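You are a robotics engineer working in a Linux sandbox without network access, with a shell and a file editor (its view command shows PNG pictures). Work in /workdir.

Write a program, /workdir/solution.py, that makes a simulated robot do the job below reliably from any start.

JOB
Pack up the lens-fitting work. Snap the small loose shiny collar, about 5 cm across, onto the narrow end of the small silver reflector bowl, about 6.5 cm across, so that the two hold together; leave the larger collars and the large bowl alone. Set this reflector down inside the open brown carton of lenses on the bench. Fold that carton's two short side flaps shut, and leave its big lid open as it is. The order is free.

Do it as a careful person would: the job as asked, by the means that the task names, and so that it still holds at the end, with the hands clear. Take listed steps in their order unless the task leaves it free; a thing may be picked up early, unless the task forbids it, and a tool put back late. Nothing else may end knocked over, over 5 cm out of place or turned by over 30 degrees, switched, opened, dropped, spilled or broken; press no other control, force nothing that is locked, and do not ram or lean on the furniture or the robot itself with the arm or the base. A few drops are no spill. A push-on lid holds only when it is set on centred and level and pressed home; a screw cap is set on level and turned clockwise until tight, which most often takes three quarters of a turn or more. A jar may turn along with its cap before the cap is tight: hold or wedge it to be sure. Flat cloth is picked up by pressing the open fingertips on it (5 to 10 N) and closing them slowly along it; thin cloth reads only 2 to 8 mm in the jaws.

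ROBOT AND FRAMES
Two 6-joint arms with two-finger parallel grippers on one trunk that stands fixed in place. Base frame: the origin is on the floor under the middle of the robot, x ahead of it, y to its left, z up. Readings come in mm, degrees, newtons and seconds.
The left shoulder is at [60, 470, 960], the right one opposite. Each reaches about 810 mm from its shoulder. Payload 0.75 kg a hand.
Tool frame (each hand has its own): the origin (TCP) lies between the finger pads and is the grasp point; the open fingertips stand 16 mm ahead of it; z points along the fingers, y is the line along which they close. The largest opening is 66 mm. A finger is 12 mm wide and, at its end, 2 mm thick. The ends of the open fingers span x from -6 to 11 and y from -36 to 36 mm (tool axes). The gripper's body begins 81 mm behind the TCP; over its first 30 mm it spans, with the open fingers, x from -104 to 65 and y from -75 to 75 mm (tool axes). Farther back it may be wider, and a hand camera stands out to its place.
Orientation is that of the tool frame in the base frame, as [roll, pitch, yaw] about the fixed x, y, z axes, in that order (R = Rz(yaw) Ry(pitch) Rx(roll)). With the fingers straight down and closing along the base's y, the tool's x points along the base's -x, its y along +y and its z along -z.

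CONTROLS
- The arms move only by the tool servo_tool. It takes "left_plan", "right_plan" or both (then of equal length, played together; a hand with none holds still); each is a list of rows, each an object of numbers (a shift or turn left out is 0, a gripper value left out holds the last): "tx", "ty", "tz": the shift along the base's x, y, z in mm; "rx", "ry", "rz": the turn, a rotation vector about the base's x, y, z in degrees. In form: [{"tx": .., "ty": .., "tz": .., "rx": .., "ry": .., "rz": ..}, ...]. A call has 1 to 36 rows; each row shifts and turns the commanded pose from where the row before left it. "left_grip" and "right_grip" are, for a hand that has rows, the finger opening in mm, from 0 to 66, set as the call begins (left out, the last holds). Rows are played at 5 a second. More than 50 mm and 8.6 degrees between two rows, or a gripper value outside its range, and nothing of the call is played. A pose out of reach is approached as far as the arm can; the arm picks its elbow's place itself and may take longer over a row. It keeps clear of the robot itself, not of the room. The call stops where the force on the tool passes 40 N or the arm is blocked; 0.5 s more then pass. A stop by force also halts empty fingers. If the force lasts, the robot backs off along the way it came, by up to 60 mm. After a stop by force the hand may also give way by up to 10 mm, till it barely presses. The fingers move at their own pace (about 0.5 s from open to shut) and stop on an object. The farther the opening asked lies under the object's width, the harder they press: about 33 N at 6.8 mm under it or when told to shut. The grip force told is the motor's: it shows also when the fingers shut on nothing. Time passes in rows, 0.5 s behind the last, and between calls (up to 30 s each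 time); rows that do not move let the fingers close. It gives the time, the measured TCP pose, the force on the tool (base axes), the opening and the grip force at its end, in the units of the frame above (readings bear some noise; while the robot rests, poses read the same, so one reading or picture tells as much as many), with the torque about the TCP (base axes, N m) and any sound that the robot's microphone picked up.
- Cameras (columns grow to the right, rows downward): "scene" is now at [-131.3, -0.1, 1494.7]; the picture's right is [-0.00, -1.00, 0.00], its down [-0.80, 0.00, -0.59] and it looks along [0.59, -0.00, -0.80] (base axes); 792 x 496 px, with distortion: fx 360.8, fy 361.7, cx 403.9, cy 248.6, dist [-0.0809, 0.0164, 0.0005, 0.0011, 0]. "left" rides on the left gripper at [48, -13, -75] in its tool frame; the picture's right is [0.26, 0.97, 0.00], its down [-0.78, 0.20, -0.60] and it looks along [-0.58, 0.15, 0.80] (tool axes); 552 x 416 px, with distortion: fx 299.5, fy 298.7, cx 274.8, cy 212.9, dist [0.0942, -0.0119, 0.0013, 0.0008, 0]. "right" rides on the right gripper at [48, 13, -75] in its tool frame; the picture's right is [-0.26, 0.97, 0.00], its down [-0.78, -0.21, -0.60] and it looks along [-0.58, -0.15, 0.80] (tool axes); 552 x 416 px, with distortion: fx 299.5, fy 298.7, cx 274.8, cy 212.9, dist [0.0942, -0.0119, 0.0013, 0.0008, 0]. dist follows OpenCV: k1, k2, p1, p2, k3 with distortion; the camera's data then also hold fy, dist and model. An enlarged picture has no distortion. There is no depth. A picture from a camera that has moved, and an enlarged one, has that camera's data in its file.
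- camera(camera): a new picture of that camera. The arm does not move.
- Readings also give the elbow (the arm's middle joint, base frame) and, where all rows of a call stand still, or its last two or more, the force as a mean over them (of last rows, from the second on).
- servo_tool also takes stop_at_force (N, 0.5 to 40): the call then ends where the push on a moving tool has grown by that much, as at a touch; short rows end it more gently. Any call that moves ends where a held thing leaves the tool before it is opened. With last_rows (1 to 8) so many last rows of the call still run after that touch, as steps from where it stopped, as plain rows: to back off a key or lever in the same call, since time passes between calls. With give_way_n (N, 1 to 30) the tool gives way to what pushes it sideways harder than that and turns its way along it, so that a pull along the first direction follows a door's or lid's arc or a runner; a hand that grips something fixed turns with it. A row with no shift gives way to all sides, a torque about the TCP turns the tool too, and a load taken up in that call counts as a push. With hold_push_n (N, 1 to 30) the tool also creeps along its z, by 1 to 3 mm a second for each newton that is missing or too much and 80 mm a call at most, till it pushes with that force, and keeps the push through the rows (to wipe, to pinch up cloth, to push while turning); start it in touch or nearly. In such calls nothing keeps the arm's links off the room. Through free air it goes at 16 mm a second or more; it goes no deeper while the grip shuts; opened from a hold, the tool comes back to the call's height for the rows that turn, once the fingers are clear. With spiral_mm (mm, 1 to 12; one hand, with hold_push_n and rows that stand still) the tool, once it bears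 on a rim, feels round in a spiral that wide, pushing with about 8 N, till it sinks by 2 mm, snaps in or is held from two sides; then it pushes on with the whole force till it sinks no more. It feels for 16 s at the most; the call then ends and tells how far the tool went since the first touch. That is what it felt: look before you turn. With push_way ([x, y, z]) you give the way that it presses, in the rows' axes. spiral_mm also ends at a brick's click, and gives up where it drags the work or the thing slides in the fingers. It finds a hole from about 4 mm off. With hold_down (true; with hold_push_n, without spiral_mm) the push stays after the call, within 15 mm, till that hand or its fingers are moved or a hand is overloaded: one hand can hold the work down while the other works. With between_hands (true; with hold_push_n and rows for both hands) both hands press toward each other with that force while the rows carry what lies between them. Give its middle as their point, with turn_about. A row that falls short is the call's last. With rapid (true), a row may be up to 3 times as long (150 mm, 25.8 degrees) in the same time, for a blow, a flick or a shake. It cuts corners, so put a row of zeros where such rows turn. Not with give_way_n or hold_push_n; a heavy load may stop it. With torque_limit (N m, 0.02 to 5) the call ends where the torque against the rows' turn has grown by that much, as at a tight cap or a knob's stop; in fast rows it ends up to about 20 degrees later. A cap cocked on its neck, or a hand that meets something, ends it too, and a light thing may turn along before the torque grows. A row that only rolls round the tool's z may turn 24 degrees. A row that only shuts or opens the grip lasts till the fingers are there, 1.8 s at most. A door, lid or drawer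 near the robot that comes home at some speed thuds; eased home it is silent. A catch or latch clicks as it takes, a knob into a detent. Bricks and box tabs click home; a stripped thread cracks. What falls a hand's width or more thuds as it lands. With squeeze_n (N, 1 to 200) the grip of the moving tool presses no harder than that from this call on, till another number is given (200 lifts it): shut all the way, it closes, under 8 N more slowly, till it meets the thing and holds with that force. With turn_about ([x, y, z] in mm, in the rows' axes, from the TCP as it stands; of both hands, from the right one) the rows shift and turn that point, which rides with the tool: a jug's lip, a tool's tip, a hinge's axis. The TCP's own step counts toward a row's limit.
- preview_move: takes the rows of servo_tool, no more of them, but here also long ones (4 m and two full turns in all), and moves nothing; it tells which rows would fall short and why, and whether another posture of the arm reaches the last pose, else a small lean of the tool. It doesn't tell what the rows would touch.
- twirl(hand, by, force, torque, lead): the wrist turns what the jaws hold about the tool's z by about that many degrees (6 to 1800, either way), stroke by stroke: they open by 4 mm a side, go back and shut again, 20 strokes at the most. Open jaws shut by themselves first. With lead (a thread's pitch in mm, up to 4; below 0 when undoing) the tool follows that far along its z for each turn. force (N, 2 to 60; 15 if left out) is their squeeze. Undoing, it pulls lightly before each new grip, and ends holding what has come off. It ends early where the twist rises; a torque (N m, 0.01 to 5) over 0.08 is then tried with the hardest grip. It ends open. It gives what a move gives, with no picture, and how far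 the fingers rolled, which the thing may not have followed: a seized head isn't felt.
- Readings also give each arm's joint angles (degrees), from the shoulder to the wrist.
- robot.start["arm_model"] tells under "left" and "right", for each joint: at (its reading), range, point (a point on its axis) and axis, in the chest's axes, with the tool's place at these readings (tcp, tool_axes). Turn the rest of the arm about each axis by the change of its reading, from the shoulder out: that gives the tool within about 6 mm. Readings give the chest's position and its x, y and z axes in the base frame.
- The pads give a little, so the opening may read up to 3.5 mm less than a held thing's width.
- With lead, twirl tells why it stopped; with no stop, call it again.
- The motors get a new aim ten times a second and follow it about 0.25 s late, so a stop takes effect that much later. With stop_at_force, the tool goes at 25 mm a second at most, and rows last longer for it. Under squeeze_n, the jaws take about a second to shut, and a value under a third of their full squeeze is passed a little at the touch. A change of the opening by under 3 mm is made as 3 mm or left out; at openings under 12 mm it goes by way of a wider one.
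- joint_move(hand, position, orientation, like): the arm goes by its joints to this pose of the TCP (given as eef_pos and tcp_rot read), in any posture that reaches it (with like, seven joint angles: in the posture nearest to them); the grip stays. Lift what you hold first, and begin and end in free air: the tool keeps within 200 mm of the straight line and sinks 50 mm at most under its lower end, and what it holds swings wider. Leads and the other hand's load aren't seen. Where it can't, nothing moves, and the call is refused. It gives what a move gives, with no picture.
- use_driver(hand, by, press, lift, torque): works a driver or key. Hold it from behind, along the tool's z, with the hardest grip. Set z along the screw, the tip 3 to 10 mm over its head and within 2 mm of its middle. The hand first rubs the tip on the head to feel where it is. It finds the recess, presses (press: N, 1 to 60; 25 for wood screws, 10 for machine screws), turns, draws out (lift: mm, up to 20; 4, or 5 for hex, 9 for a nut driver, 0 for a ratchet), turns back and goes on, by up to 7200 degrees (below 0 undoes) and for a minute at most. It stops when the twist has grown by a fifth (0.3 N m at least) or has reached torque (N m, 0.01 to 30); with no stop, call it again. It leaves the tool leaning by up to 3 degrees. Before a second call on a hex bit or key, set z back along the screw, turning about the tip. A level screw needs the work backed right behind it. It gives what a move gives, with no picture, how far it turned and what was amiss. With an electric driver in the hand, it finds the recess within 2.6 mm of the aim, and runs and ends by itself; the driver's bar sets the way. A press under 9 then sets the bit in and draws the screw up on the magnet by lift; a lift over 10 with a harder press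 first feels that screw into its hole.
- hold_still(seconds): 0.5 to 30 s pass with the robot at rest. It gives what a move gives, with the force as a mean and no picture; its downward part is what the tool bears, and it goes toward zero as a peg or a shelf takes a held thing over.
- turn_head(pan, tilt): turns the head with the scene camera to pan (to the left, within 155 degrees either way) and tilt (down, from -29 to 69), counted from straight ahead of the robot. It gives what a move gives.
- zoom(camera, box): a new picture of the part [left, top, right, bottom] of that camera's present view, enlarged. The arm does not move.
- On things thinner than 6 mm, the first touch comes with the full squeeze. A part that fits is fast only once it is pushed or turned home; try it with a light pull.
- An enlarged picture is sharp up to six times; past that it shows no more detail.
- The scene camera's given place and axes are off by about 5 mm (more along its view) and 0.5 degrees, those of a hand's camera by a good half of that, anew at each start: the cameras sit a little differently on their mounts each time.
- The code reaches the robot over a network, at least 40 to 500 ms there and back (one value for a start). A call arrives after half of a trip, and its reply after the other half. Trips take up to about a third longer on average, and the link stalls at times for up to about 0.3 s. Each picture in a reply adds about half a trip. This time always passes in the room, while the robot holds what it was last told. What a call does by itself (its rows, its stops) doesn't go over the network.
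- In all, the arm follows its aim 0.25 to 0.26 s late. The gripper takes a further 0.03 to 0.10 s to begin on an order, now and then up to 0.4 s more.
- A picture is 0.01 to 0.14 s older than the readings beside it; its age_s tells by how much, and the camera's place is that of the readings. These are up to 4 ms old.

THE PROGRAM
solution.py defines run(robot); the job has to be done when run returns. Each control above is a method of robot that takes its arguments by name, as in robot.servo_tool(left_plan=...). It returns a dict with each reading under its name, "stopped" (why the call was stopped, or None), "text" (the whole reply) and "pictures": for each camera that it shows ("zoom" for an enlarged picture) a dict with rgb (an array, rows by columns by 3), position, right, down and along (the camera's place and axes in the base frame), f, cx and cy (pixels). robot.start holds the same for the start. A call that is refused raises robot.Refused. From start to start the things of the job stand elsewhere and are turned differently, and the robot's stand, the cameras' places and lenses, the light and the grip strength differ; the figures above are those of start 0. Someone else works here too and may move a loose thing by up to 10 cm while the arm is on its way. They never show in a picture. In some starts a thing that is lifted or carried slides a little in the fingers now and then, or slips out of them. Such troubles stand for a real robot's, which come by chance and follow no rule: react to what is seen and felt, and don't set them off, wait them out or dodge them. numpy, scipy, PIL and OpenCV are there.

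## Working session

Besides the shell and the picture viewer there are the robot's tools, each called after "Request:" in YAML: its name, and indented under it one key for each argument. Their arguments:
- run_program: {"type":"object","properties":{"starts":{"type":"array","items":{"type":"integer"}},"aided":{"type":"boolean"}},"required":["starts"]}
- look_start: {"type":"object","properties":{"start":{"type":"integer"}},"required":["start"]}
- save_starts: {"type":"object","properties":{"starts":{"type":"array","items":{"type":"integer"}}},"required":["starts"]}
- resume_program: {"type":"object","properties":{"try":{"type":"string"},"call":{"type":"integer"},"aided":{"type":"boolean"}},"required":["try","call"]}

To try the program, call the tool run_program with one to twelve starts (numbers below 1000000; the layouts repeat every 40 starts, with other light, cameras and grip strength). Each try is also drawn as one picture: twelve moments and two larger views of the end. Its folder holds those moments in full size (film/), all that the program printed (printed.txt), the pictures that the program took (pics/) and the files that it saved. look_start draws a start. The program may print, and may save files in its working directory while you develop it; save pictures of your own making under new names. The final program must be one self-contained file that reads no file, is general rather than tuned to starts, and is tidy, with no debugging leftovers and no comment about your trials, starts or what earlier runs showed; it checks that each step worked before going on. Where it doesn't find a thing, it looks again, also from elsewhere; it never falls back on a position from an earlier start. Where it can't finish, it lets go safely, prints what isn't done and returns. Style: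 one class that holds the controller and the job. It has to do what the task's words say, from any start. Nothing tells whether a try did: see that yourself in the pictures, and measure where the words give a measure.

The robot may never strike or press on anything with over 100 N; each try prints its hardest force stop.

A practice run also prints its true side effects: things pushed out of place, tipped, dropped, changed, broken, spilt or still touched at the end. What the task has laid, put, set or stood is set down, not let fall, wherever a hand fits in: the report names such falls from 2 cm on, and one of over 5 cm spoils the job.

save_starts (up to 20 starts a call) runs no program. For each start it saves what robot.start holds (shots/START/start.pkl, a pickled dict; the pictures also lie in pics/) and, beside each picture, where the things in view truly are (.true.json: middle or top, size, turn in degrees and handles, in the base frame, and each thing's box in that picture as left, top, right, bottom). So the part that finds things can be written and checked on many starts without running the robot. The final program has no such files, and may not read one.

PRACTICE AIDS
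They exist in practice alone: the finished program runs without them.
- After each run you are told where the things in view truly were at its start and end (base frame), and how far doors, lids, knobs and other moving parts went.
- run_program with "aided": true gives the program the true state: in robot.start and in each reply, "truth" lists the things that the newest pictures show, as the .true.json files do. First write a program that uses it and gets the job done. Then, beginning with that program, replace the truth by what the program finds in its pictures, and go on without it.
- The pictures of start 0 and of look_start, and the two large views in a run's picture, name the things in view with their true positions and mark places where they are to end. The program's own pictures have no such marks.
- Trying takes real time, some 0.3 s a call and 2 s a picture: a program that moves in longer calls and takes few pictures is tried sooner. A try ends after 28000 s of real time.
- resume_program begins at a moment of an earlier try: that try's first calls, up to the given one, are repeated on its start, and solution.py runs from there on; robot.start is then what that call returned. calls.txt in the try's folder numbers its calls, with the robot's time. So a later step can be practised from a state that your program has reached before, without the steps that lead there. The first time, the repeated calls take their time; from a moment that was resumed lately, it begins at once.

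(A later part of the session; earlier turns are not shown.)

View /workdir/runs/002_start1/pics/000_scene.png

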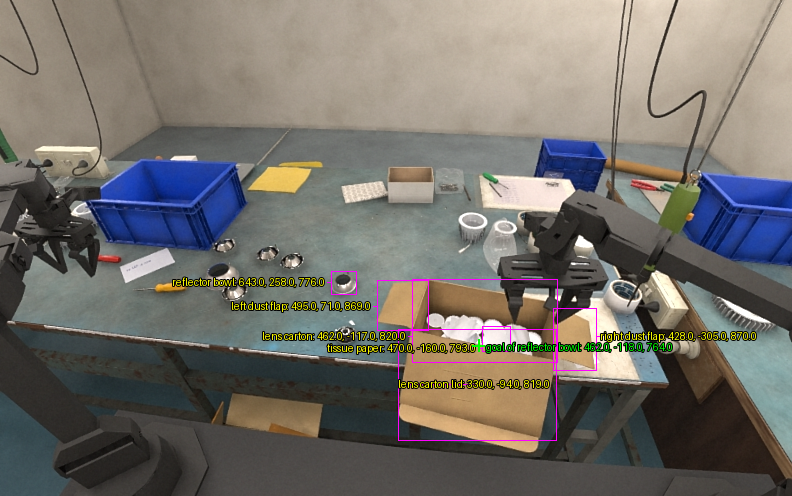

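```bash
cd /workdir; cat > tab.py <<'E'
import json,pickle
names=set()
for i in range(40):
    t=json.load(open(f'shots/{i}/pics/000_scene.true.json'))['things']
    s=pickle.load(open(f'shots/{i}/start.pkl','rb'))
    print('==',i,s['head pan, tilt'],s['left_eef_pos'],s['right_eef_pos'],s['pictures']['scene']['position'],s['pictures']['scene']['f'])
    for th in t:
        names.add(th['name'])
        if th['name']=='lens': continue
        print('   ',{k:v for k,v in th.items() if k not in('box','moves','shut_open','handles')})
print(names)
E
python3 tab.py | cut -c1-200 | head -150
```

```text
== 0 [-0.1, 53.5] [323.7, 722.6, 1078.9] [315.8, -161.1, 1067.3] [-1.3130e+02 -1.0000e-01  1.4947e+03] 360.8
    {'name': 'reflector bowl', 'centre': [622.0, 203.0, 776.0], 'size': [69.0, 66.0, 33.0], 'yaw': 97.0, 'tilt': 0, 'foot_top_z': [760.0, 793.0]}
    {'name': 'lens carton', 'top': [462.0, -68.0, 764.0], 'size': [288.0, 156.0], 'yaw': -90.0}
    {'name': 'right dust flap', 'centre': [428.0, -255.0, 870.0], 'axis': [0.98, -0.17, 0.0], 'pivot': [356.0, -200.0, 882.0], 'now': 196.1}
    {'name': 'left dust flap', 'centre': [495.0, 121.0, 869.0], 'axis': [-0.98, 0.17, 0.0], 'pivot': [408.0, 94.0, 879.0], 'now': 193.4}
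    {'name': 'lens carton lid', 'centre': [330.0, -44.0, 819.0], 'axis': [-0.17, -0.98, 0.01], 'pivot': [405.0, 94.0, 882.0], 'now': 232.2}
== 1 [5.6, 38.5] [342.7, 699.8, 1054.5] [310.4, -171.0, 1066.5] [-118.6    8.7 1516.3] 375.6
    {'name': 'reflector bowl', 'centre': [643.0, 258.0, 776.0], 'size': [69.0, 66.0, 33.0], 'yaw': 161.0, 'tilt': 0, 'foot_top_z': [760.0, 793.0]}
    {'name': 'lens carton', 'top': [462.0, -118.0, 764.0], 'size': [288.0, 156.0], 'yaw': -90.0}
    {'name': 'right dust flap', 'centre': [428.0, -305.0, 870.0], 'axis': [0.98, -0.17, 0.0], 'pivot': [356.0, -250.0, 882.0], 'now': 196.1}
    {'name': 'left dust flap', 'centre': [495.0, 71.0, 869.0], 'axis': [-0.98, 0.17, 0.0], 'pivot': [408.0, 44.0, 879.0], 'now': 193.4}
    {'name': 'lens carton lid', 'centre': [330.0, -94.0, 819.0], 'axis': [-0.17, -0.98, 0.01], 'pivot': [405.0, 44.0, 882.0], 'now': 232.2}
    {'name': 'lens carton', 'centre': [462.0, -117.0, 820.0], 'size': [300.0, 168.0, 118.0], 'yaw': -100.0, 'tilt': 1, 'foot_top_z': [760.0, 881.0]}
    {'name': 'tissue paper', 'centre': [434.0, -99.0, 786.0], 'corners': [[460.0, -72.0, 780.0], [410.0, -70.0, 779.0], [407.0, -125.0, 792.0], [457.0, -127.0, 796.0]], 'top_z': 796.0, 'own_corners': 
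    {'name': 'tissue paper', 'centre': [470.0, -160.0, 793.0], 'corners': [[512.0, -175.0, 791.0], [495.0, -122.0, 793.0], [427.0, -144.0, 793.0], [444.0, -198.0, 792.0]], 'top_z': 795.0, 'own_corners
== 2 [5.0, 57.3] [271.7, 102.2, 1066.5] [299.8, -189.1, 1115.3] [-135.7    6.2 1489.8] 434.1
    {'name': 'reflector bowl', 'centre': [563.0, 169.0, 776.0], 'size': [69.0, 66.0, 33.0], 'yaw': -139.0, 'tilt': 0, 'foot_top_z': [760.0, 793.0]}
    {'name': 'lens carton', 'top': [412.0, -118.0, 764.0], 'size': [288.0, 156.0], 'yaw': -90.0}
    {'name': 'right dust flap', 'centre': [378.0, -305.0, 870.0], 'axis': [0.98, -0.17, 0.0], 'pivot': [306.0, -250.0, 882.0], 'now': 196.1}
    {'name': 'left dust flap', 'centre': [445.0, 71.0, 869.0], 'axis': [-0.98, 0.17, 0.0], 'pivot': [358.0, 44.0, 879.0], 'now': 193.4}
    {'name': 'lens carton lid', 'centre': [280.0, -94.0, 819.0], 'axis': [-0.17, -0.98, 0.01], 'pivot': [355.0, 44.0, 882.0], 'now': 232.2}
    {'name': 'electric screwdriver', 'centre': [476.0, -455.0, 1085.0], 'size': [45.0, 45.0, 255.0], 'yaw': -60.0, 'tilt': 0, 'foot_top_z': [958.0, 1213.0]}
    {'name': 'lens carton', 'centre': [412.0, -117.0, 820.0], 'size': [300.0, 168.0, 118.0], 'yaw': -100.0, 'tilt': 1, 'foot_top_z': [760.0, 881.0]}
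== 3 [-7.9, 56.4] [321.2, 724.2, 1055.6] [268.2, -110.7, 1066.6] [-135.1   -9.9 1490.9] 452.4
    {'name': 'reflector bowl', 'centre': [648.0, 245.0, 776.0], 'size': [69.0, 66.0, 33.0], 'yaw': 24.0, 'tilt': 0, 'foot_top_z': [760.0, 793.0]}
    {'name': 'lens carton', 'top': [462.0, -68.0, 764.0], 'size': [288.0, 156.0], 'yaw': -90.0}
    {'name': 'right dust flap', 'centre': [428.0, -255.0, 870.0], 'axis': [0.98, -0.17, 0.0], 'pivot': [356.0, -200.0, 882.0], 'now': 196.1}
    {'name': 'left dust flap', 'centre': [495.0, 121.0, 869.0], 'axis': [-0.98, 0.17, 0.0], 'pivot': [408.0, 94.0, 879.0], 'now': 193.4}
    {'name': 'lens carton lid', 'centre': [330.0, -44.0, 819.0], 'axis': [-0.17, -0.98, 0.01], 'pivot': [405.0, 94.0, 882.0], 'now': 232.2}
    {'name': 'tuck flap', 'centre': [263.0, -33.0, 754.0], 'axis': [-0.17, -0.98, 0.01], 'pivot': [306.0, 111.0, 753.0], 'now': 38.0}
    {'name': 'lens carton', 'centre': [462.0, -68.0, 820.0], 'size': [300.0, 168.0, 118.0], 'yaw': -100.0, 'tilt': 1, 'foot_top_z': [760.0, 881.0]}
    {'name': 'tissue paper', 'centre': [434.0, -50.0, 786.0], 'corners': [[460.0, -22.0, 780.0], [410.0, -20.0, 779.0], [407.0, -75.0, 792.0], [457.0, -77.0, 796.0]], 'top_z': 796.0, 'own_corners': [[
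    {'name': 'tissue paper', 'centre': [470.0, -110.0, 793.0], 'corners': [[512.0, -126.0, 791.0], [495.0, -72.0, 793.0], [427.0, -94.0, 793.0], [444.0, -148.0, 792.0]], 'top_z': 795.0, 'own_corners':
    {'name': 'tissue paper', 'centre': [470.0, -160.0, 790.0], 'corners': [[515.0, -185.0, 785.0], [509.0, -129.0, 788.0], [425.0, -136.0, 798.0], [431.0, -182.0, 770.0]], 'top_z': 800.0, 'own_corners
    {'name': 'tissue paper', 'centre': [473.0, -166.0, 794.0], 'corners': [[516.0, -146.0, 800.0], [437.0, -136.0, 799.0], [430.0, -187.0, 788.0], [509.0, -192.0, 778.0]], 'top_z': 805.0, 'own_corners
    {'name': 'tissue paper', 'centre': [487.0, -25.0, 786.0], 'corners': [[538.0, 1.0, 785.0], [444.0, 13.0, 784.0], [438.0, -47.0, 800.0], [531.0, -63.0, 790.0]], 'top_z': 800.0, 'own_corners': [[444
    {'name': 'tissue paper', 'centre': [494.0, -26.0, 790.0], 'corners': [[546.0, -30.0, 785.0], [489.0, 25.0, 788.0], [442.0, -23.0, 790.0], [500.0, -75.0, 793.0]], 'top_z': 798.0, 'own_corners': [[4
    {'name': 'tissue paper', 'centre': [488.0, -20.0, 782.0], 'corners': [[545.0, -35.0, 784.0], [514.0, 29.0, 774.0], [432.0, -7.0, 778.0], [463.0, -66.0, 799.0]], 'top_z': 799.0, 'own_corners': [[43
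== 4 [-3.8, 49.8] [309.1, 172.6, 1066.7] [274.7, -92.7, 1105.1] [-127.7   -5.3 1499.7] 415.3
    {'name': 'reflector bowl', 'centre': [555.0, 371.0, 776.0], 'size': [69.0, 66.0, 33.0], 'yaw': -59.0, 'tilt': 0, 'foot_top_z': [760.0, 793.0]}
    {'name': 'lens carton', 'top': [462.0, -68.0, 764.0], 'size': [288.0, 156.0], 'yaw': -90.0}
    {'name': 'right dust flap', 'centre': [428.0, -255.0, 870.0], 'axis': [0.98, -0.17, 0.0], 'pivot': [356.0, -200.0, 882.0], 'now': 196.1}
    {'name': 'left dust flap', 'centre': [495.0, 121.0, 869.0], 'axis': [-0.98, 0.17, 0.0], 'pivot': [408.0, 94.0, 879.0], 'now': 193.4}
    {'name': 'lens carton lid', 'centre': [330.0, -44.0, 819.0], 'axis': [-0.17, -0.98, 0.01], 'pivot': [405.0, 94.0, 882.0], 'now': 232.2}
    {'name': 'reflector collar', 'centre': [460.0, 260.0, 774.0], 'size': [53.0, 53.0, 28.0], 'yaw': -90.0, 'tilt': 0, 'foot_top_z': [760.0, 788.0]}
    {'name': 'tuck flap', 'centre': [263.0, -33.0, 754.0], 'axis': [-0.17, -0.98, 0.01], 'pivot': [306.0, 111.0, 753.0], 'now': 38.0}
    {'name': 'lens carton', 'centre': [462.0, -68.0, 820.0], 'size': [300.0, 168.0, 118.0], 'yaw': -100.0, 'tilt': 1, 'foot_top_z': [760.0, 881.0]}
    {'name': 'tissue paper', 'centre': [434.0, -50.0, 786.0], 'corners': [[460.0, -22.0, 780.0], [410.0, -20.0, 779.0], [407.0, -75.0, 792.0], [457.0, -77.0, 796.0]], 'top_z': 796.0, 'own_corners': [[
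    {'name': 'tissue paper', 'centre': [470.0, -110.0, 793.0], 'corners': [[512.0, -126.0, 791.0], [495.0, -72.0, 793.0], [427.0, -94.0, 793.0], [444.0, -148.0, 792.0]], 'top_z': 795.0, 'own_corners':
    {'name': 'tissue paper', 'centre': [510.0, 256.0, 762.0], 'corners': [[519.0, 258.0, 760.0], [513.0, 265.0, 760.0], [501.0, 253.0, 764.0], [506.0, 247.0, 760.0]], 'top_z': 764.0, 'own_corners': [[
== 5 [4.5, 56.0] [324.7, 720.4, 1052.5] [272.3, -100.4, 1066.8] [-134.2    5.7 1491.4] 357.9
    {'name': 'reflector bowl', 'centre': [651.0, 177.0, 776.0], 'size': [69.0, 66.0, 33.0], 'yaw': 21.0, 'tilt': 0, 'foot_top_z': [760.0, 793.0]}
    {'name': 'lens carton', 'top': [462.0, -68.0, 764.0], 'size': [288.0, 156.0], 'yaw': -90.0}
    {'name': 'right dust flap', 'centre': [428.0, -255.0, 870.0], 'axis': [0.98, -0.17, 0.0], 'pivot': [356.0, -200.0, 882.0], 'now': 196.1}
    {'name': 'left dust flap', 'centre': [495.0, 121.0, 869.0], 'axis': [-0.98, 0.17, 0.0], 'pivot': [408.0, 94.0, 879.0], 'now': 193.4}
    {'name': 'lens carton lid', 'centre': [330.0, -44.0, 819.0], 'axis': [-0.17, -0.98, 0.01], 'pivot': [405.0, 94.0, 882.0], 'now': 232.2}
    {'name': 'tuck flap', 'centre': [263.0, -33.0, 754.0], 'axis': [-0.17, -0.98, 0.01], 'pivot': [306.0, 111.0, 753.0], 'now': 38.0}
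    {'name': 'lens carton', 'centre': [462.0, -68.0, 820.0], 'size': [300.0, 168.0, 118.0], 'yaw': -100.0, 'tilt': 1, 'foot_top_z': [760.0, 881.0]}
    {'name': 'tissue paper', 'centre': [434.0, -50.0, 786.0], 'corners': [[460.0, -22.0, 780.0], [410.0, -20.0, 779.0], [407.0, -75.0, 792.0], [457.0, -77.0, 796.0]], 'top_z': 796.0, 'own_corners': [[
    {'name': 'tissue paper', 'centre': [470.0, -110.0, 793.0], 'corners': [[512.0, -126.0, 791.0], [495.0, -72.0, 793.0], [427.0, -94.0, 793.0], [444.0, -148.0, 792.0]], 'top_z': 795.0, 'own_corners':
    {'name': 'tissue paper', 'centre': [470.0, -160.0, 790.0], 'corners': [[515.0, -185.0, 785.0], [509.0, -129.0, 788.0], [425.0, -136.0, 798.0], [431.0, -182.0, 770.0]], 'top_z': 800.0, 'own_corners
    {'name': 'tissue paper', 'centre': [473.0, -166.0, 794.0], 'corners': [[516.0, -146.0, 800.0], [437.0, -136.0, 799.0], [430.0, -187.0, 788.0], [509.0, -192.0, 778.0]], 'top_z': 805.0, 'own_corners
    {'name': 'tissue paper', 'centre': [487.0, -25.0, 786.0], 'corners': [[538.0, 1.0, 785.0], [444.0, 13.0, 784.0], [438.0, -47.0, 800.0], [531.0, -63.0, 790.0]], 'top_z': 800.0, 'own_corners': [[444
    {'name': 'tissue paper', 'centre': [494.0, -26.0, 790.0], 'corners': [[546.0, -30.0, 785.0], [489.0, 25.0, 788.0], [442.0, -23.0, 790.0], [500.0, -75.0, 793.0]], 'top_z': 798.0, 'own_corners': [[4
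    {'name': 'tissue paper', 'centre': [488.0, -20.0, 782.0], 'corners': [[545.0, -35.0, 784.0], [514.0, 29.0, 774.0], [432.0, -7.0, 778.0], [463.0, -66.0, 799.0]], 'top_z': 799.0, 'own_corners': [[43
== 6 [-11.6, 56.2] [328.8, 717.4, 1078.0] [273.1, -97.0, 1091.8] [-135.7  -14.7 1491.1] 412.4
    {'name': 'lens carton', 'top': [462.0, -68.0, 764.0], 'size': [288.0, 156.0], 'yaw': -90.0}
    {'name': 'right dust flap', 'centre': [428.0, -255.0, 870.0], 'axis': [0.98, -0.17, 0.0], 'pivot': [356.0, -200.0, 882.0], 'now': 196.1}
    {'name': 'left dust flap', 'centre': [495.0, 121.0, 869.0], 'axis': [-0.98, 0.17, 0.0], 'pivot': [408.0, 94.0, 879.0], 'now': 193.4}
    {'name': 'lens carton lid', 'centre': [330.0, -44.0, 819.0], 'axis': [-0.17, -0.98, 0.01], 'pivot': [405.0, 94.0, 882.0], 'now': 232.2}
    {'name': 'tuck flap', 'centre': [263.0, -33.0, 754.0], 'axis': [-0.17, -0.98, 0.01], 'pivot': [306.0, 111.0, 753.0], 'now': 38.0}
    {'name': 'lens carton', 'centre': [462.0, -68.0, 820.0], 'size': [300.0, 168.0, 118.0], 'yaw': -100.0, 'tilt': 1, 'foot_top_z': [760.0, 881.0]}
    {'name': 'tissue paper', 'centre': [434.0, -50.0, 786.0], 'corners': [[460.0, -22.0, 780.0], [410.0, -20.0, 779.0], [407.0, -75.0, 792.0], [457.0, -77.0, 796.0]], 'top_z': 796.0, 'own_corners': [[
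    {'name': 'tissue paper', 'centre': [470.0, -110.0, 793.0], 'corners': [[512.0, -126.0, 791.0], [495.0, -72.0, 793.0], [427.0, -94.0, 793.0], [444.0, -148.0, 792.0]], 'top_z': 795.0, 'own_corners':
    {'name': 'tissue paper', 'centre': [470.0, -160.0, 790.0], 'corners': [[515.0, -185.0, 785.0], [509.0, -129.0, 788.0], [425.0, -136.0, 798.0], [431.0, -182.0, 770.0]], 'top_z': 800.0, 'own_corners
    {'name': 'tissue paper', 'centre': [473.0, -166.0, 794.0], 'corners': [[516.0, -146.0, 800.0], [437.0, -136.0, 799.0], [430.0, -187.0, 788.0], [509.0, -192.0, 778.0]], 'top_z': 805.0, 'own_corners
    {'name': 'tissue paper', 'centre': [487.0, -25.0, 786.0], 'corners': [[538.0, 1.0, 785.0], [444.0, 13.0, 784.0], [438.0, -47.0, 800.0], [531.0, -63.0, 790.0]], 'top_z': 800.0, 'own_corners': [[444
    {'name': 'tissue paper', 'centre': [494.0, -26.0, 790.0], 'corners': [[546.0, -30.0, 785.0], [489.0, 25.0, 788.0], [442.0, -23.0, 790.0], [500.0, -75.0, 793.0]], 'top_z': 798.0, 'own_corners': [[4
    {'name': 'tissue paper', 'centre': [488.0, -20.0, 782.0], 'corners': [[545.0, -35.0, 784.0], [514.0, 29.0, 774.0], [432.0, -7.0, 778.0], [463.0, -66.0, 799.0]], 'top_z': 799.0, 'own_corners': [[43
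== 7 [3.5, 48.1] [344.7, 698.2, 1053.3] [311.0, -170.3, 1093.7] [-126.1    5.  1502.1] 338.8
    {'name': 'reflector bowl', 'centre': [628.0, 255.0, 776.0], 'size': [69.0, 66.0, 33.0], 'yaw': 66.0, 'tilt': 0, 'foot_top_z': [760.0, 793.0]}
    {'name': 'lens carton', 'top': [412.0, -118.0, 764.0], 'size': [288.0, 156.0], 'yaw': -90.0}
    {'name': 'right dust flap', 'centre': [378.0, -305.0, 870.0], 'axis': [0.98, -0.17, 0.0], 'pivot': [306.0, -250.0, 882.0], 'now': 196.1}
    {'name': 'left dust flap', 'centre': [445.0, 71.0, 869.0], 'axis': [-0.98, 0.17, 0.0], 'pivot': [358.0, 44.0, 879.0], 'now': 193.4}
    {'name': 'lens carton lid', 'centre': [280.0, -94.0, 819.0], 'axis': [-0.17, -0.98, 0.01], 'pivot': [355.0, 44.0, 882.0], 'now': 232.2}
    {'name': 'lens carton', 'centre': [412.0, -117.0, 820.0], 'size': [300.0, 168.0, 118.0], 'yaw': -100.0, 'tilt': 1, 'foot_top_z': [760.0, 881.0]}
    {'name': 'tissue paper', 'centre': [420.0, -160.0, 793.0], 'corners': [[462.0, -175.0, 791.0], [445.0, -122.0, 793.0], [377.0, -144.0, 793.0], [394.0, -198.0, 792.0]], 'top_z': 795.0, 'own_corners
== 8 [5.3, 52.3] [281.3, 70.2, 1065.6] [354.4, -222.6, 1067.1] [-130.3    7.1 1496.3] 447.7
    {'name': 'reflector bowl', 'centre': [538.0, 168.0, 776.0], 'size': [69.0, 66.0, 33.0], 'yaw': 70.0, 'tilt': 0, 'foot_top_z': [760.0, 793.0]}
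    {'name': 'lens carton', 'top': [412.0, -118.0, 764.0], 'size': [288.0, 156.0], 'yaw': -90.0}
    {'name': 'right dust flap', 'centre': [378.0, -305.0, 870.0], 'axis': [0.98, -0.17, 0.0], 'pivot': [306.0, -250.0, 882.0], 'now': 196.1}
    {'name': 'left dust flap', 'centre': [445.0, 71.0, 869.0], 'axis': [-0.98, 0.17, 0.0], 'pivot': [358.0, 44.0, 879.0], 'now': 193.4}
    {'name': 'electric screwdriver', 'centre': [476.0, -455.0, 1085.0], 'size': [45.0, 45.0, 255.0], 'yaw': -60.0, 'tilt': 0, 'foot_top_z': [958.0, 1213.0]}
    {'name': 'right torque collar', 'centre': [475.0, -455.0, 971.0], 'axis': [0.01, 0.0, 1.0], 'pivot': [475.0, -455.0, 971.0], 'now': 60.0}
    {'name': 'tissue paper', 'centre': [423.0, -216.0, 794.0], 'corners': [[466.0, -196.0, 800.0], [387.0, -186.0, 799.0], [380.0, -237.0, 788.0], [459.0, -242.0, 778.0]], 'top_z': 805.0, 'own_corners
    {'name': 'tissue paper', 'centre': [420.0, -210.0, 790.0], 'corners': [[465.0, -235.0, 785.0], [459.0, -179.0, 788.0], [375.0, -186.0, 798.0], [381.0, -232.0, 770.0]], 'top_z': 800.0, 'own_corners
    {'name': 'tissue paper', 'centre': [420.0, -160.0, 793.0], 'corners': [[462.0, -176.0, 791.0], [445.0, -122.0, 793.0], [377.0, -144.0, 793.0], [394.0, -198.0, 792.0]], 'top_z': 795.0, 'own_corners
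    {'name': 'lens carton lid', 'centre': [280.0, -94.0, 819.0], 'axis': [-0.17, -0.98, 0.01], 'pivot': [355.0, 44.0, 882.0], 'now': 232.2}
    {'name': 'lens carton', 'centre': [412.0, -118.0, 820.0], 'size': [300.0, 168.0, 118.0], 'yaw': -100.0, 'tilt': 1, 'foot_top_z': [760.0, 881.0]}
== 9 [1.8, 46.6] [359.5, 214.7, 1066.6] [268.8, -110.4, 1114.8] [-124.6    2.6 1504.2] 441.0
    {'name': 'reflector bowl', 'centre': [560.0, 334.0, 776.0], 'size': [69.0, 66.0, 33.0], 'yaw': 160.0, 'tilt': 0, 'foot_top_z': [760.0, 793.0]}
    {'name': 'lens carton', 'top': [412.0, -68.0, 764.0], 'size': [288.0, 156.0], 'yaw': -90.0}
    {'name': 'right dust flap', 'centre': [378.0, -255.0, 870.0], 'axis': [0.98, -0.17, 0.0], 'pivot': [306.0, -200.0, 882.0], 'now': 196.1}
    {'name': 'left dust flap', 'centre': [445.0, 121.0, 869.0], 'axis': [-0.98, 0.17, 0.0], 'pivot': [358.0, 94.0, 879.0], 'now': 193.4}
    {'name': 'reflector collar', 'centre': [410.0, 260.0, 774.0], 'size': [53.0, 53.0, 28.0], 'yaw': -90.0, 'tilt': 0, 'foot_top_z': [760.0, 788.0]}
    {'name': 'lens carton lid', 'centre': [280.0, -44.0, 819.0], 'axis': [-0.17, -0.98, 0.01], 'pivot': [355.0, 94.0, 882.0], 'now': 232.2}
    {'name': 'tissue paper', 'centre': [460.0, 256.0, 762.0], 'corners': [[469.0, 258.0, 760.0], [463.0, 265.0, 760.0], [451.0, 253.0, 764.0], [456.0, 247.0, 760.0]], 'top_z': 764.0, 'own_corners': [[
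== 10 [-9.3, 46.8] [317.9, 157.2, 1066.6] [276.3, -89.0, 1109.7] [-125.8  -13.3 1504. ] 450.0
    {'name': 'reflector bowl', 'centre': [613.0, 236.0, 776.0], 'size': [69.0, 66.0, 33.0], 'yaw': -56.0, 'tilt': 0, 'foot_top_z': [760.0, 793.0]}
    {'name': 'lens carton', 'top': [462.0, -68.0, 764.0], 'size': [288.0, 156.0], 'yaw': -90.0}
    {'name': 'right dust flap', 'centre': [428.0, -255.0, 870.0], 'axis': [0.98, -0.17, 0.0], 'pivot': [356.0, -200.0, 882.0], 'now': 196.1}
    {'name': 'left dust flap', 'centre': [495.0, 121.0, 869.0], 'axis': [-0.98, 0.17, 0.0], 'pivot': [408.0, 94.0, 879.0], 'now': 193.4}
    {'name': 'lens carton lid', 'centre': [330.0, -44.0, 819.0], 'axis': [-0.17, -0.98, 0.01], 'pivot': [405.0, 94.0, 882.0], 'now': 232.2}
    {'name': 'reflector collar', 'centre': [460.0, 260.0, 774.0], 'size': [53.0, 53.0, 28.0], 'yaw': -90.0, 'tilt': 0, 'foot_top_z': [760.0, 788.0]}
    {'name': 'tuck flap', 'centre': [263.0, -33.0, 754.0], 'axis': [-0.17, -0.98, 0.01], 'pivot': [306.0, 111.0, 753.0], 'now': 38.0}
    {'name': 'lens carton', 'centre': [462.0, -68.0, 820.0], 'size': [300.0, 168.0, 118.0], 'yaw': -100.0, 'tilt': 1, 'foot_top_z': [760.0, 881.0]}
    {'name': 'tissue paper', 'centre': [434.0, -50.0, 786.0], 'corners': [[460.0, -22.0, 780.0], [410.0, -20.0, 779.0], [407.0, -75.0, 792.0], [457.0, -77.0, 796.0]], 'top_z': 796.0, 'own_corners': [[
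    {'name': 'tissue paper', 'centre': [470.0, -110.0, 793.0], 'corners': [[512.0, -126.0, 791.0], [495.0, -72.0, 793.0], [427.0, -94.0, 793.0], [444.0, -148.0, 792.0]], 'top_z': 795.0, 'own_corners':
    {'name': 'tissue paper', 'centre': [510.0, 256.0, 762.0], 'corners': [[519.0, 258.0, 760.0], [513.0, 265.0, 760.0], [501.0, 253.0, 764.0], [506.0, 247.0, 760.0]], 'top_z': 764.0, 'own_corners': [[
    {'name': 'tissue paper', 'centre': [487.0, -25.0, 786.0], 'corners': [[538.0, 1.0, 785.0], [444.0, 13.0, 784.0], [438.0, -47.0, 800.0], [531.0, -63.0, 790.0]], 'top_z': 800.0, 'own_corners': [[444
== 11 [9.6, 57.8] [343.1, 699.2, 1053.5] [306.3, -177.5, 1067.2] [-137.    11.9 1489.2] 368.7
    {'name': 'reflector bowl', 'centre': [647.0, 276.0, 776.0], 'size': [69.0, 66.0, 33.0], 'yaw': -116.0, 'tilt': 0, 'foot_top_z': [760.0, 793.0]}
    {'name': 'lens carton', 'top': [412.0, -118.0, 764.0], 'size': [288.0, 156.0], 'yaw': -90.0}
    {'name': 'right dust flap', 'centre': [378.0, -305.0, 870.0], 'axis': [0.98, -0.17, 0.0], 'pivot': [306.0, -250.0, 882.0], 'now': 196.1}
    {'name': 'left dust flap', 'centre': [445.0, 71.0, 869.0], 'axis': [-0.98, 0.17, 0.0], 'pivot': [358.0, 44.0, 879.0], 'now': 193.4}
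    {'name': 'lens carton lid', 'centre': [280.0, -94.0, 819.0], 'axis': [-0.17, -0.98, 0.01], 'pivot': [355.0, 44.0, 882.0], 'now': 232.2}
    {'name': 'lens carton', 'centre': [412.0, -118.0, 820.0], 'size': [300.0, 168.0, 118.0], 'yaw': -100.0, 'tilt': 1, 'foot_top_z': [760.0, 881.0]}
== 12 [-11.3, 44.4] [319.2, 154.1, 1066.3] [270.7, -103.9, 1065.6] [-124.3  -16.4 1507.4] 435.2
    {'name': 'reflector bowl', 'centre': [436.0, 156.0, 776.0], 'size': [69.0, 66.0, 33.0], 'yaw': -39.0, 'tilt': 0, 'foot_top_z': [760.0, 793.0]}
    {'name': 'lens carton', 'top': [412.0, -68.0, 764.0], 'size': [288.0, 156.0], 'yaw': -90.0}
    {'name': 'right dust flap', 'centre': [378.0, -255.0, 870.0], 'axis': [0.98, -0.17, 0.0], 'pivot': [306.0, -200.0, 882.0], 'now': 196.1}
    {'name': 'left dust flap', 'centre': [445.0, 121.0, 869.0], 'axis': [-0.98, 0.17, 0.0], 'pivot': [358.0, 94.0, 879.0], 'now': 193.4}
    {'name': 'lens carton lid', 'centre': [280.0, -44.0, 819.0], 'axis': [-0.17, -0.98, 0.01], 'pivot': [355.0, 94.0, 882.0], 'now': 232.2}
    {'name': 'lens carton', 'centre': [412.0, -68.0, 820.0], 'size': [300.0, 168.0, 118.0], 'yaw': -100.0, 'tilt': 1, 'foot_top_z': [760.0, 881.0]}
== 13 [-8.6, 44.1] [343.1, 699.3, 1055.6] [319.4, -152.8, 1066.6] [-123.4  -12.7 1507.8] 346.9
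    {'name': 'reflector bowl', 'centre': [629.0, 260.0, 776.0], 'size': [69.0, 66.0, 33.0], 'yaw': -4.0, 'tilt': 0, 'foot_top_z': [760.0, 793.0]}
    {'name': 'lens carton', 'top': [412.0, -118.0, 764.0], 'size': [288.0, 156.0], 'yaw': -90.0}
    {'name': 'right dust flap', 'centre': [378.0, -305.0, 870.0], 'axis': [0.98, -0.17, 0.0], 'pivot': [306.0, -250.0, 882.0], 'now': 196.1}
    {'name': 'left dust flap', 'centre': [445.0, 71.0, 869.0], 'axis': [-0.98, 0.17, 0.0], 'pivot': [358.0, 44.0, 879.0], 'now': 193.4}
    {'name': 'lens carton lid', 'centre': [280.0, -94.0, 819.0], 'axis': [-0.17, -0.98, 0.01], 'pivot': [355.0, 44.0, 882.0], 'now': 232.2}
    {'name': 'lens carton', 'centre': [412.0, -117.0, 820.0], 'size': [300.0, 168.0, 118.0], 'yaw': -100.0, 'tilt': 1, 'foot_top_z': [760.0, 881.0]}
    {'name': 'tissue paper', 'centre': [420.0, -160.0, 793.0], 'corners': [[462.0, -175.0, 791.0], [445.0, -122.0, 793.0], [377.0, -144.0, 793.0], [394.0, -198.0, 792.0]], 'top_z': 795.0, 'own_corners
== 14 [-0.3, 51.4] [322.4, 722.6, 1054.4] [264.1, -119.6, 1092.7] [-1.2910e+02 -4.0000e-01  1.4975e+03] 438.8
    {'name': 'reflector bowl', 'centre': [622.0, 219.0, 776.0], 'size': [69.0, 66.0, 33.0], 'yaw': 80.0, 'tilt': 0, 'foot_top_z': [760.0, 793.0]}
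    {'name': 'lens carton', 'top': [462.0, -68.0, 764.0], 'size': [288.0, 156.0], 'yaw': -90.0}
    {'name': 'right dust flap', 'centre': [428.0, -255.0, 870.0], 'axis': [0.98, -0.17, 0.0], 'pivot': [356.0, -200.0, 882.0], 'now': 196.1}
    {'name': 'left dust flap', 'centre': [495.0, 121.0, 869.0], 'axis': [-0.98, 0.17, 0.0], 'pivot': [408.0, 94.0, 879.0], 'now': 193.4}
    {'name': 'lens carton lid', 'centre': [330.0, -44.0, 819.0], 'axis': [-0.17, -0.98, 0.01], 'pivot': [405.0, 94.0, 882.0], 'now': 232.2}
    {'name': 'tuck flap', 'centre': [263.0, -33.0, 754.0], 'axis': [-0.17, -0.98, 0.01], 'pivot': [306.0, 111.0, 753.0], 'now': 38.0}
    {'name': 'lens carton', 'centre': [462.0, -67.0, 820.0], 'size': [300.0, 168.0, 118.0], 'yaw': -100.0, 'tilt': 1, 'foot_top_z': [760.0, 881.0]}Traceback (most recent call last):
  File "/workdir/tab.py", line 10, in <module>
    print('   ',{k:v for k,v in th.items() if k not in('box','moves','shut_open','handles')})
    ~~~~~^^^^^^^^^^^^^^^^^^^^^^^^^^^^^^^^^^^^^^^^^^^^^^^^^^^^^^^^^^^^^^^^^^^^^^^^^^^^^^^^^^^^
BrokenPipeError: [Errno 32] Broken pipe
```

```bash
cd /workdir; mkdir -p v; python3 -c "
from PIL import Image
for k in range(0,2):
    W=Image.new('RGB',(792*2,496*3))
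    for j in range(6):
        W.paste(Image.open(f'shots/{k*6+j}/pics/000_scene.png'),(792*(j%2),496*(j//2)))
    W.save(f'v/m{k}.png')
"
```

```text
(no output)
```

View /workdir/v/m0.png

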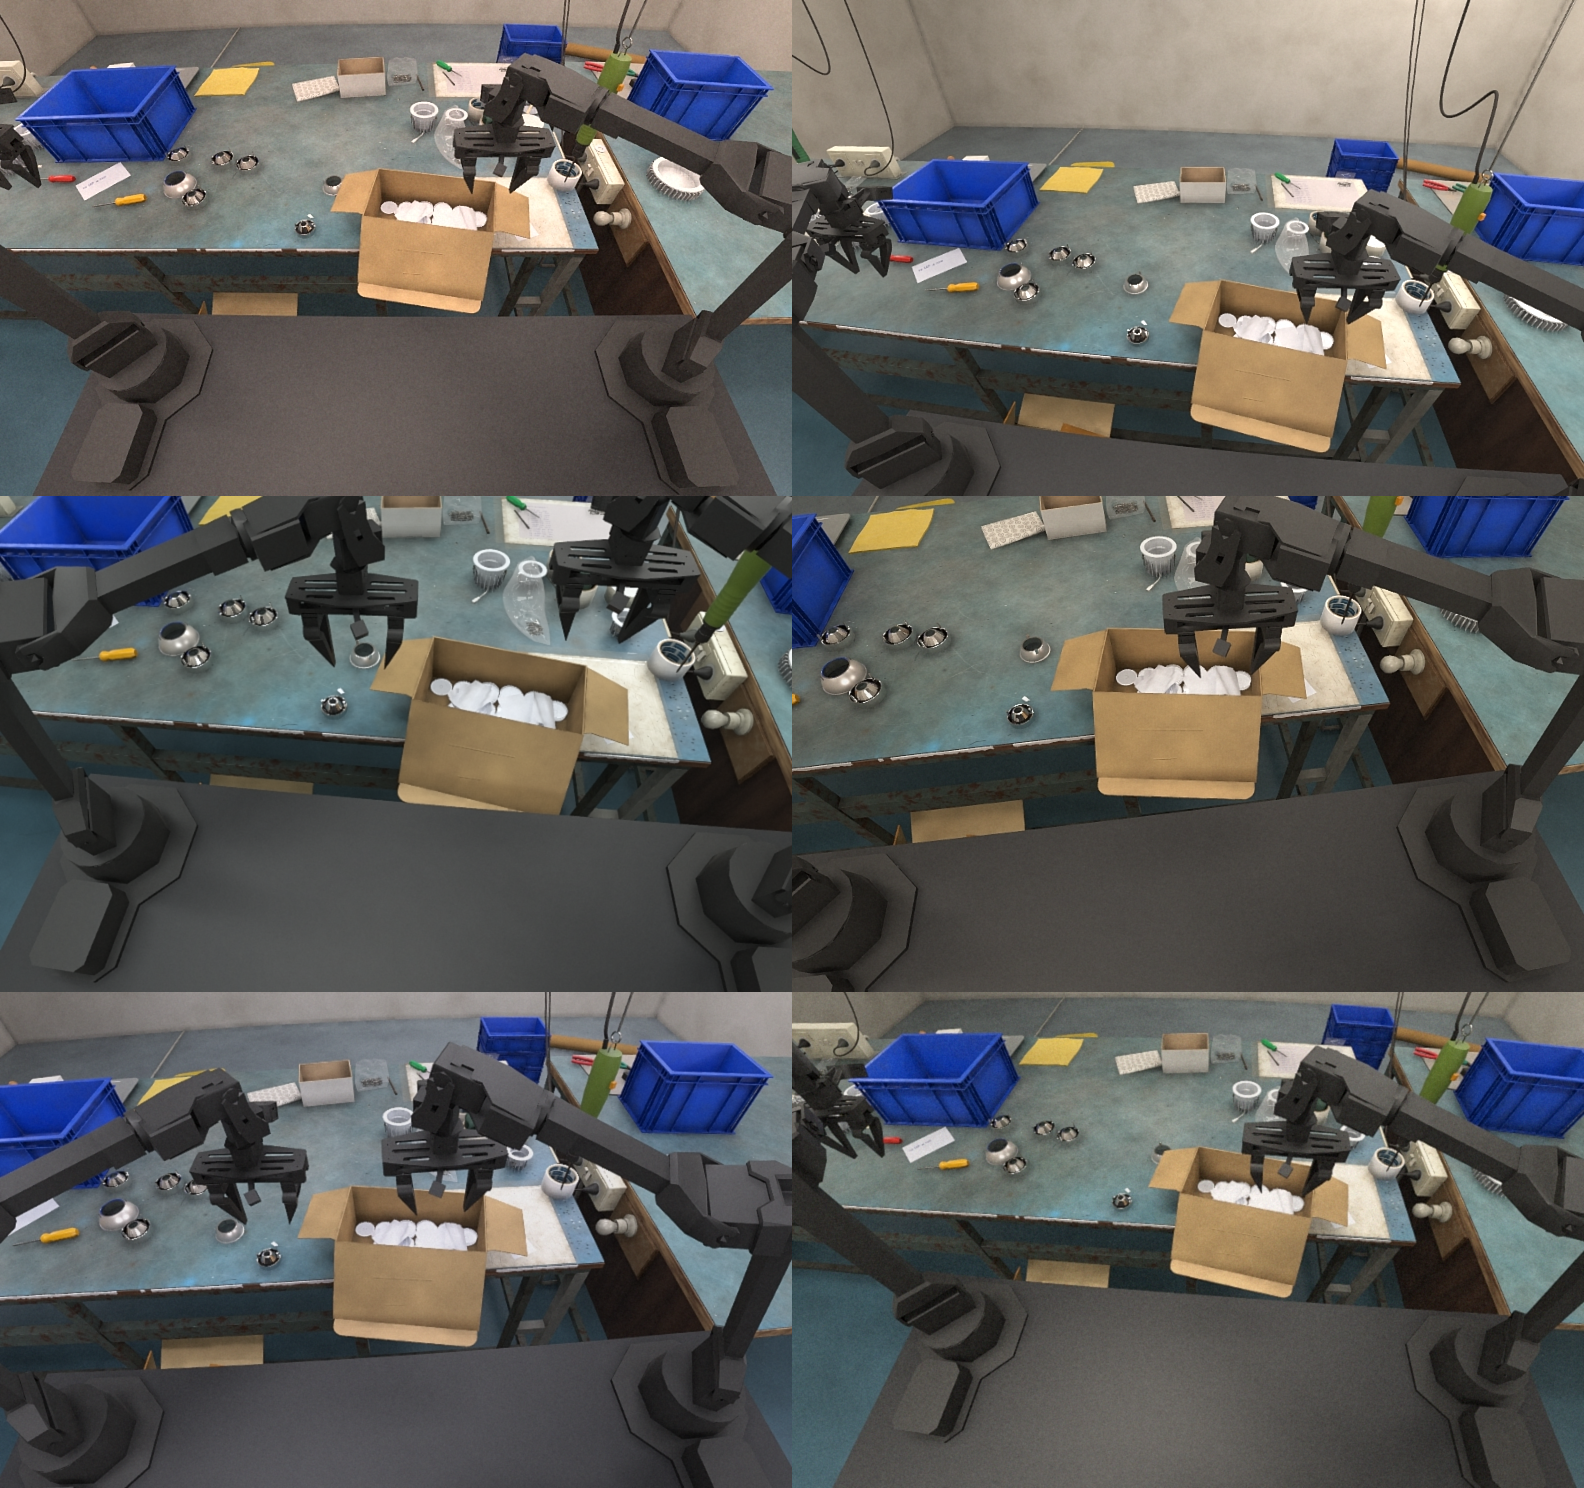

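```bash
cd /workdir; cat > tab.py <<'E'
import json,pickle
names=set()
for i in range(40):
    d={}
    for c in('scene','left','right'):
        for th in json.load(open(f'shots/{i}/pics/000_{c}.true.json'))['things']:
            names.add(th['name'])
            if th['name'] not in d or 'top' in th: d[th['name']]=th
    s=pickle.load(open(f'shots/{i}/start.pkl','rb'))
    g=lambda n,k:d.get(n,{}).get(k)
    print(i,'box',g('lens carton','top'),'bowl',g('reflector bowl','centre'),g('reflector bowl','tilt'),'col',g('reflector collar','centre'),g('reflector collar','yaw'),'L',[int(v) for v in s['left_eef_pos']],'R',[int(v) for v in s['right_eef_pos']],int(s['pictures']['scene']['f']),int(s['pictures']['left']['f']),g('left dust flap','now'),g('left dust flap','axis'))
print(names)
E
python3 tab.py
```

```text
0 box [462.0, -68.0, 764.0] bowl [622.0, 203.0, 776.0] 0 col None None L [323, 722, 1078] R [315, -161, 1067] 360 299 193.4 [-0.98, 0.17, 0.0]
1 box [462.0, -118.0, 764.0] bowl [643.0, 258.0, 776.0] 0 col None None L [342, 699, 1054] R [310, -171, 1066] 375 299 193.4 [-0.98, 0.17, 0.0]
2 box [412.0, -118.0, 764.0] bowl [563.0, 169.0, 776.0] 0 col None None L [271, 102, 1066] R [299, -189, 1115] 434 299 193.4 [-0.98, 0.17, 0.0]
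3 box [462.0, -68.0, 764.0] bowl [648.0, 245.0, 776.0] 0 col None None L [321, 724, 1055] R [268, -110, 1066] 452 299 193.4 [-0.98, 0.17, 0.0]
4 box [462.0, -68.0, 764.0] bowl [555.0, 371.0, 776.0] 0 col [460.0, 260.0, 774.0] -90.0 L [309, 172, 1066] R [274, -92, 1105] 415 299 193.4 [-0.98, 0.17, 0.0]
5 box [462.0, -68.0, 764.0] bowl [651.0, 177.0, 776.0] 0 col None None L [324, 720, 1052] R [272, -100, 1066] 357 299 193.4 [-0.98, 0.17, 0.0]
6 box [462.0, -68.0, 764.0] bowl None None col None None L [328, 717, 1078] R [273, -97, 1091] 412 299 193.4 [-0.98, 0.17, 0.0]
7 box [412.0, -118.0, 764.0] bowl [628.0, 255.0, 776.0] 0 col None None L [344, 698, 1053] R [311, -170, 1093] 338 299 193.4 [-0.98, 0.17, 0.0]
8 box [412.0, -118.0, 764.0] bowl [538.0, 168.0, 776.0] 0 col None None L [281, 70, 1065] R [354, -222, 1067] 447 299 193.4 [-0.98, 0.17, 0.0]
9 box [412.0, -68.0, 764.0] bowl [560.0, 334.0, 776.0] 0 col [410.0, 260.0, 774.0] -90.0 L [359, 214, 1066] R [268, -110, 1114] 441 299 193.4 [-0.98, 0.17, 0.0]
10 box [462.0, -68.0, 764.0] bowl [613.0, 236.0, 776.0] 0 col [460.0, 260.0, 774.0] -90.0 L [317, 157, 1066] R [276, -89, 1109] 450 299 193.4 [-0.98, 0.17, 0.0]
11 box [412.0, -118.0, 764.0] bowl [647.0, 276.0, 776.0] 0 col None None L [343, 699, 1053] R [306, -177, 1067] 368 299 193.4 [-0.98, 0.17, 0.0]
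12 box [412.0, -68.0, 764.0] bowl [436.0, 156.0, 776.0] 0 col None None L [319, 154, 1066] R [270, -103, 1065] 435 299 193.4 [-0.98, 0.17, 0.0]
13 box [412.0, -118.0, 764.0] bowl [629.0, 260.0, 776.0] 0 col None None L [343, 699, 1055] R [319, -152, 1066] 346 299 193.4 [-0.98, 0.17, 0.0]
14 box [462.0, -68.0, 764.0] bowl [622.0, 219.0, 776.0] 0 col None None L [322, 722, 1054] R [264, -119, 1092] 438 299 193.4 [-0.98, 0.17, 0.0]
15 box [462.0, -68.0, 764.0] bowl [536.0, 367.0, 776.0] 0 col [460.0, 260.0, 774.0] -90.0 L [318, 154, 1066] R [274, -94, 1065] 367 299 193.4 [-0.98, 0.17, 0.0]
16 box [412.0, -18.0, 764.0] bowl [545.0, 430.0, 776.0] 0 col None None L [307, 176, 1098] R [283, -58, 1065] 367 299 193.4 [-0.98, 0.17, 0.0]
17 box [462.0, -68.0, 764.0] bowl [608.0, 243.0, 776.0] 0 col None None L [321, 723, 1053] R [270, -102, 1066] 348 299 193.4 [-0.98, 0.17, 0.0]
18 box [462.0, -68.0, 764.0] bowl [565.0, 174.0, 776.0] 0 col [460.0, 260.0, 774.0] -90.0 L [275, 90, 1065] R [275, -93, 1114] 370 299 193.4 [-0.98, 0.17, 0.0]
19 box [412.0, -18.0, 764.0] bowl [459.0, 411.0, 776.0] 0 col [410.0, 310.0, 774.0] -90.0 L [424, 337, 1066] R [287, -40, 1064] 373 299 193.4 [-0.98, 0.17, 0.0]
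20 box [462.0, -68.0, 764.0] bowl [664.0, 315.0, 776.0] 0 col None None L [318, 728, 1098] R [270, -105, 1066] 424 299 193.4 [-0.98, 0.17, 0.0]
21 box [412.0, -68.0, 764.0] bowl [575.0, 171.0, 776.0] 0 col None None L [312, 166, 1066] R [266, -113, 1066] 342 299 193.4 [-0.98, 0.17, 0.0]
22 box [462.0, -68.0, 764.0] bowl [561.0, 327.0, 776.0] 0 col None None L [315, 729, 1054] R [275, -90, 1066] 380 299 193.4 [-0.98, 0.17, 0.0]
23 box [462.0, -68.0, 764.0] bowl [566.0, 251.0, 776.0] 0 col None None L [320, 724, 1056] R [263, -120, 1104] 380 299 193.4 [-0.98, 0.17, 0.0]
24 box [462.0, -68.0, 764.0] bowl [642.0, 321.0, 776.0] 0 col None None L [316, 728, 1053] R [270, -104, 1066] 406 299 193.4 [-0.98, 0.17, 0.0]
25 box [462.0, -68.0, 764.0] bowl None None col None None L [326, 719, 1054] R [276, -88, 1066] 363 299 193.4 [-0.98, 0.17, 0.0]
26 box [462.0, -68.0, 764.0] bowl [652.0, 361.0, 776.0] 0 col None None L [313, 731, 1053] R [268, -109, 1101] 367 299 193.4 [-0.98, 0.17, 0.0]
27 box [512.0, -118.0, 764.0] bowl [604.0, 317.0, 776.0] 0 col None None L [276, 87, 1066] R [318, -156, 1067] 370 299 193.4 [-0.98, 0.17, 0.0]
28 box [462.0, -68.0, 764.0] bowl [589.0, 266.0, 776.0] 0 col None None L [320, 725, 1054] R [269, -107, 1099] 391 299 193.4 [-0.98, 0.17, 0.0]
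29 box None bowl [645.0, 304.0, 776.0] 0 col None None L [340, 705, 1094] R [267, -112, 1066] 336 299 193.4 [-0.98, 0.17, 0.0]
30 box [462.0, -68.0, 764.0] bowl [659.0, 329.0, 776.0] 0 col None None L [316, 730, 1090] R [275, -90, 1066] 380 299 193.4 [-0.98, 0.17, 0.0]
31 box [462.0, -68.0, 764.0] bowl [571.0, 178.0, 776.0] 0 col None None L [325, 721, 1104] R [265, -116, 1091] 452 299 193.4 [-0.98, 0.17, 0.0]
32 box [462.0, -68.0, 764.0] bowl [619.0, 175.0, 776.0] 0 col None None L [325, 720, 1080] R [275, -90, 1093] 398 299 193.4 [-0.98, 0.17, 0.0]
33 box [462.0, -168.0, 764.0] bowl [609.0, 271.0, 776.0] 0 col None None L [285, 55, 1065] R [305, -179, 1067] 361 299 193.4 [-0.98, 0.17, 0.0]
34 box [462.0, -68.0, 764.0] bowl [702.0, 198.0, 776.0] 0 col None None L [323, 721, 1051] R [271, -101, 1110] 344 299 193.4 [-0.98, 0.17, 0.0]
35 box [412.0, -68.0, 764.0] bowl [442.0, 182.0, 776.0] 0 col None None L [308, 175, 1066] R [275, -89, 1066] 456 299 193.4 [-0.98, 0.17, 0.0]
36 box [412.0, -18.0, 764.0] bowl [646.0, 267.0, 776.0] 0 col None None L [291, 751, 1053] R [282, -64, 1065] 411 299 193.4 [-0.98, 0.17, 0.0]
37 box [412.0, -68.0, 764.0] bowl [538.0, 216.0, 776.0] 0 col None None L [270, 106, 1067] R [275, -92, 1065] 456 299 193.4 [-0.98, 0.17, 0.0]
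38 box [462.0, -68.0, 764.0] bowl None None col None None L [275, 89, 1065] R [276, -86, 1066] 352 299 193.4 [-0.98, 0.17, 0.0]
39 box [462.0, -68.0, 764.0] bowl [545.0, 206.0, 776.0] 0 col [460.0, 260.0, 774.0] -90.0 L [315, 161, 1066] R [277, -85, 1065] 373 299 193.4 [-0.98, 0.17, 0.0]
{'right torque collar', 'large reflector collar', 'electric screwdriver', 'tissue paper', 'yellow screwdriver', 'tuck flap', 'right dust flap', 'reflector collar', 'reflector bowl', 'left dust flap', 'lens carton', 'lens', 'lens carton lid', 'right direction switch'}
```

```bash
cd /workdir; cat > solution.py <<'E'
import numpy as np, cv2, json
from scipy.spatial.transform import Rotation as Rot

def proj(p, X):
    d = np.array(X, float) - p['position']
    x, y, z = d @ p['right'], d @ p['down'], d @ p['along']
    return p['cx'] + p['f'] * x / z, p['cy'] + p['f'] * y / z

def run(robot):
    s = robot.start
    p = s['pictures']['scene']
    print([k for k in s])
    for name, X, w in (('collar', [460, 260, 774], 20), ('bowl', [555, 371, 776], 20), ('box', [462, -68, 820], 130), ('big', [620, 600, 776], 70)):
        u, v = proj(p, X)
        r = robot.zoom(camera='scene', box=[int(u - w * 1.6), int(v - w), int(u + w * 1.6), int(v + w)])
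        z = r['pictures']['zoom']
        print(name, {k: (v if k != 'rgb' else v.shape) for k, v in z.items()})
        print(r['text'])
    def go(hand, pos, R, r):
        p0 = np.array(r[hand + '_eef_pos']); R0 = Rot.from_euler('xyz', r[hand + '_tcp_rot'], degrees=True)
        d = np.array(pos) - p0; rv = np.degrees((R * R0.inv()).as_rotvec())
        n = int(max(np.linalg.norm(d) / 30, np.linalg.norm(rv) / 6, 1)) + 1
        rows = [dict(zip(('tx', 'ty', 'tz', 'rx', 'ry', 'rz'), map(float, np.r_[d, rv] / n)))] * n
        r = robot.servo_tool(**{hand + '_plan': rows})
        print(r['text']); print(list(r['pictures']), [k for k in r])
        return r
    D = Rot.from_euler('xyz', [180, 0, 180], degrees=True)
    r = go('left', [440, 260, 950], D, s)
    r = go('left', [440, 260, 850], D, r)
    r = robot.camera(camera='left')
    print(r['text'])
    for t in r['truth']:
        if t['name'] not in ('lens', 'tissue paper'): print(t)
    u, v = proj(r['pictures']['left'], [460, 260, 774])
    robot.zoom(camera='left', box=[int(u - 80), int(v - 60), int(u + 80), int(v + 60)])
    r = go('left', [535, 371, 850], D, r)
    r = robot.camera(camera='left')
    u, v = proj(r['pictures']['left'], [555, 371, 776])
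    robot.zoom(camera='left', box=[int(u - 80), int(v - 60), int(u + 80), int(v + 60)])
E
```

```text
(no output)
```

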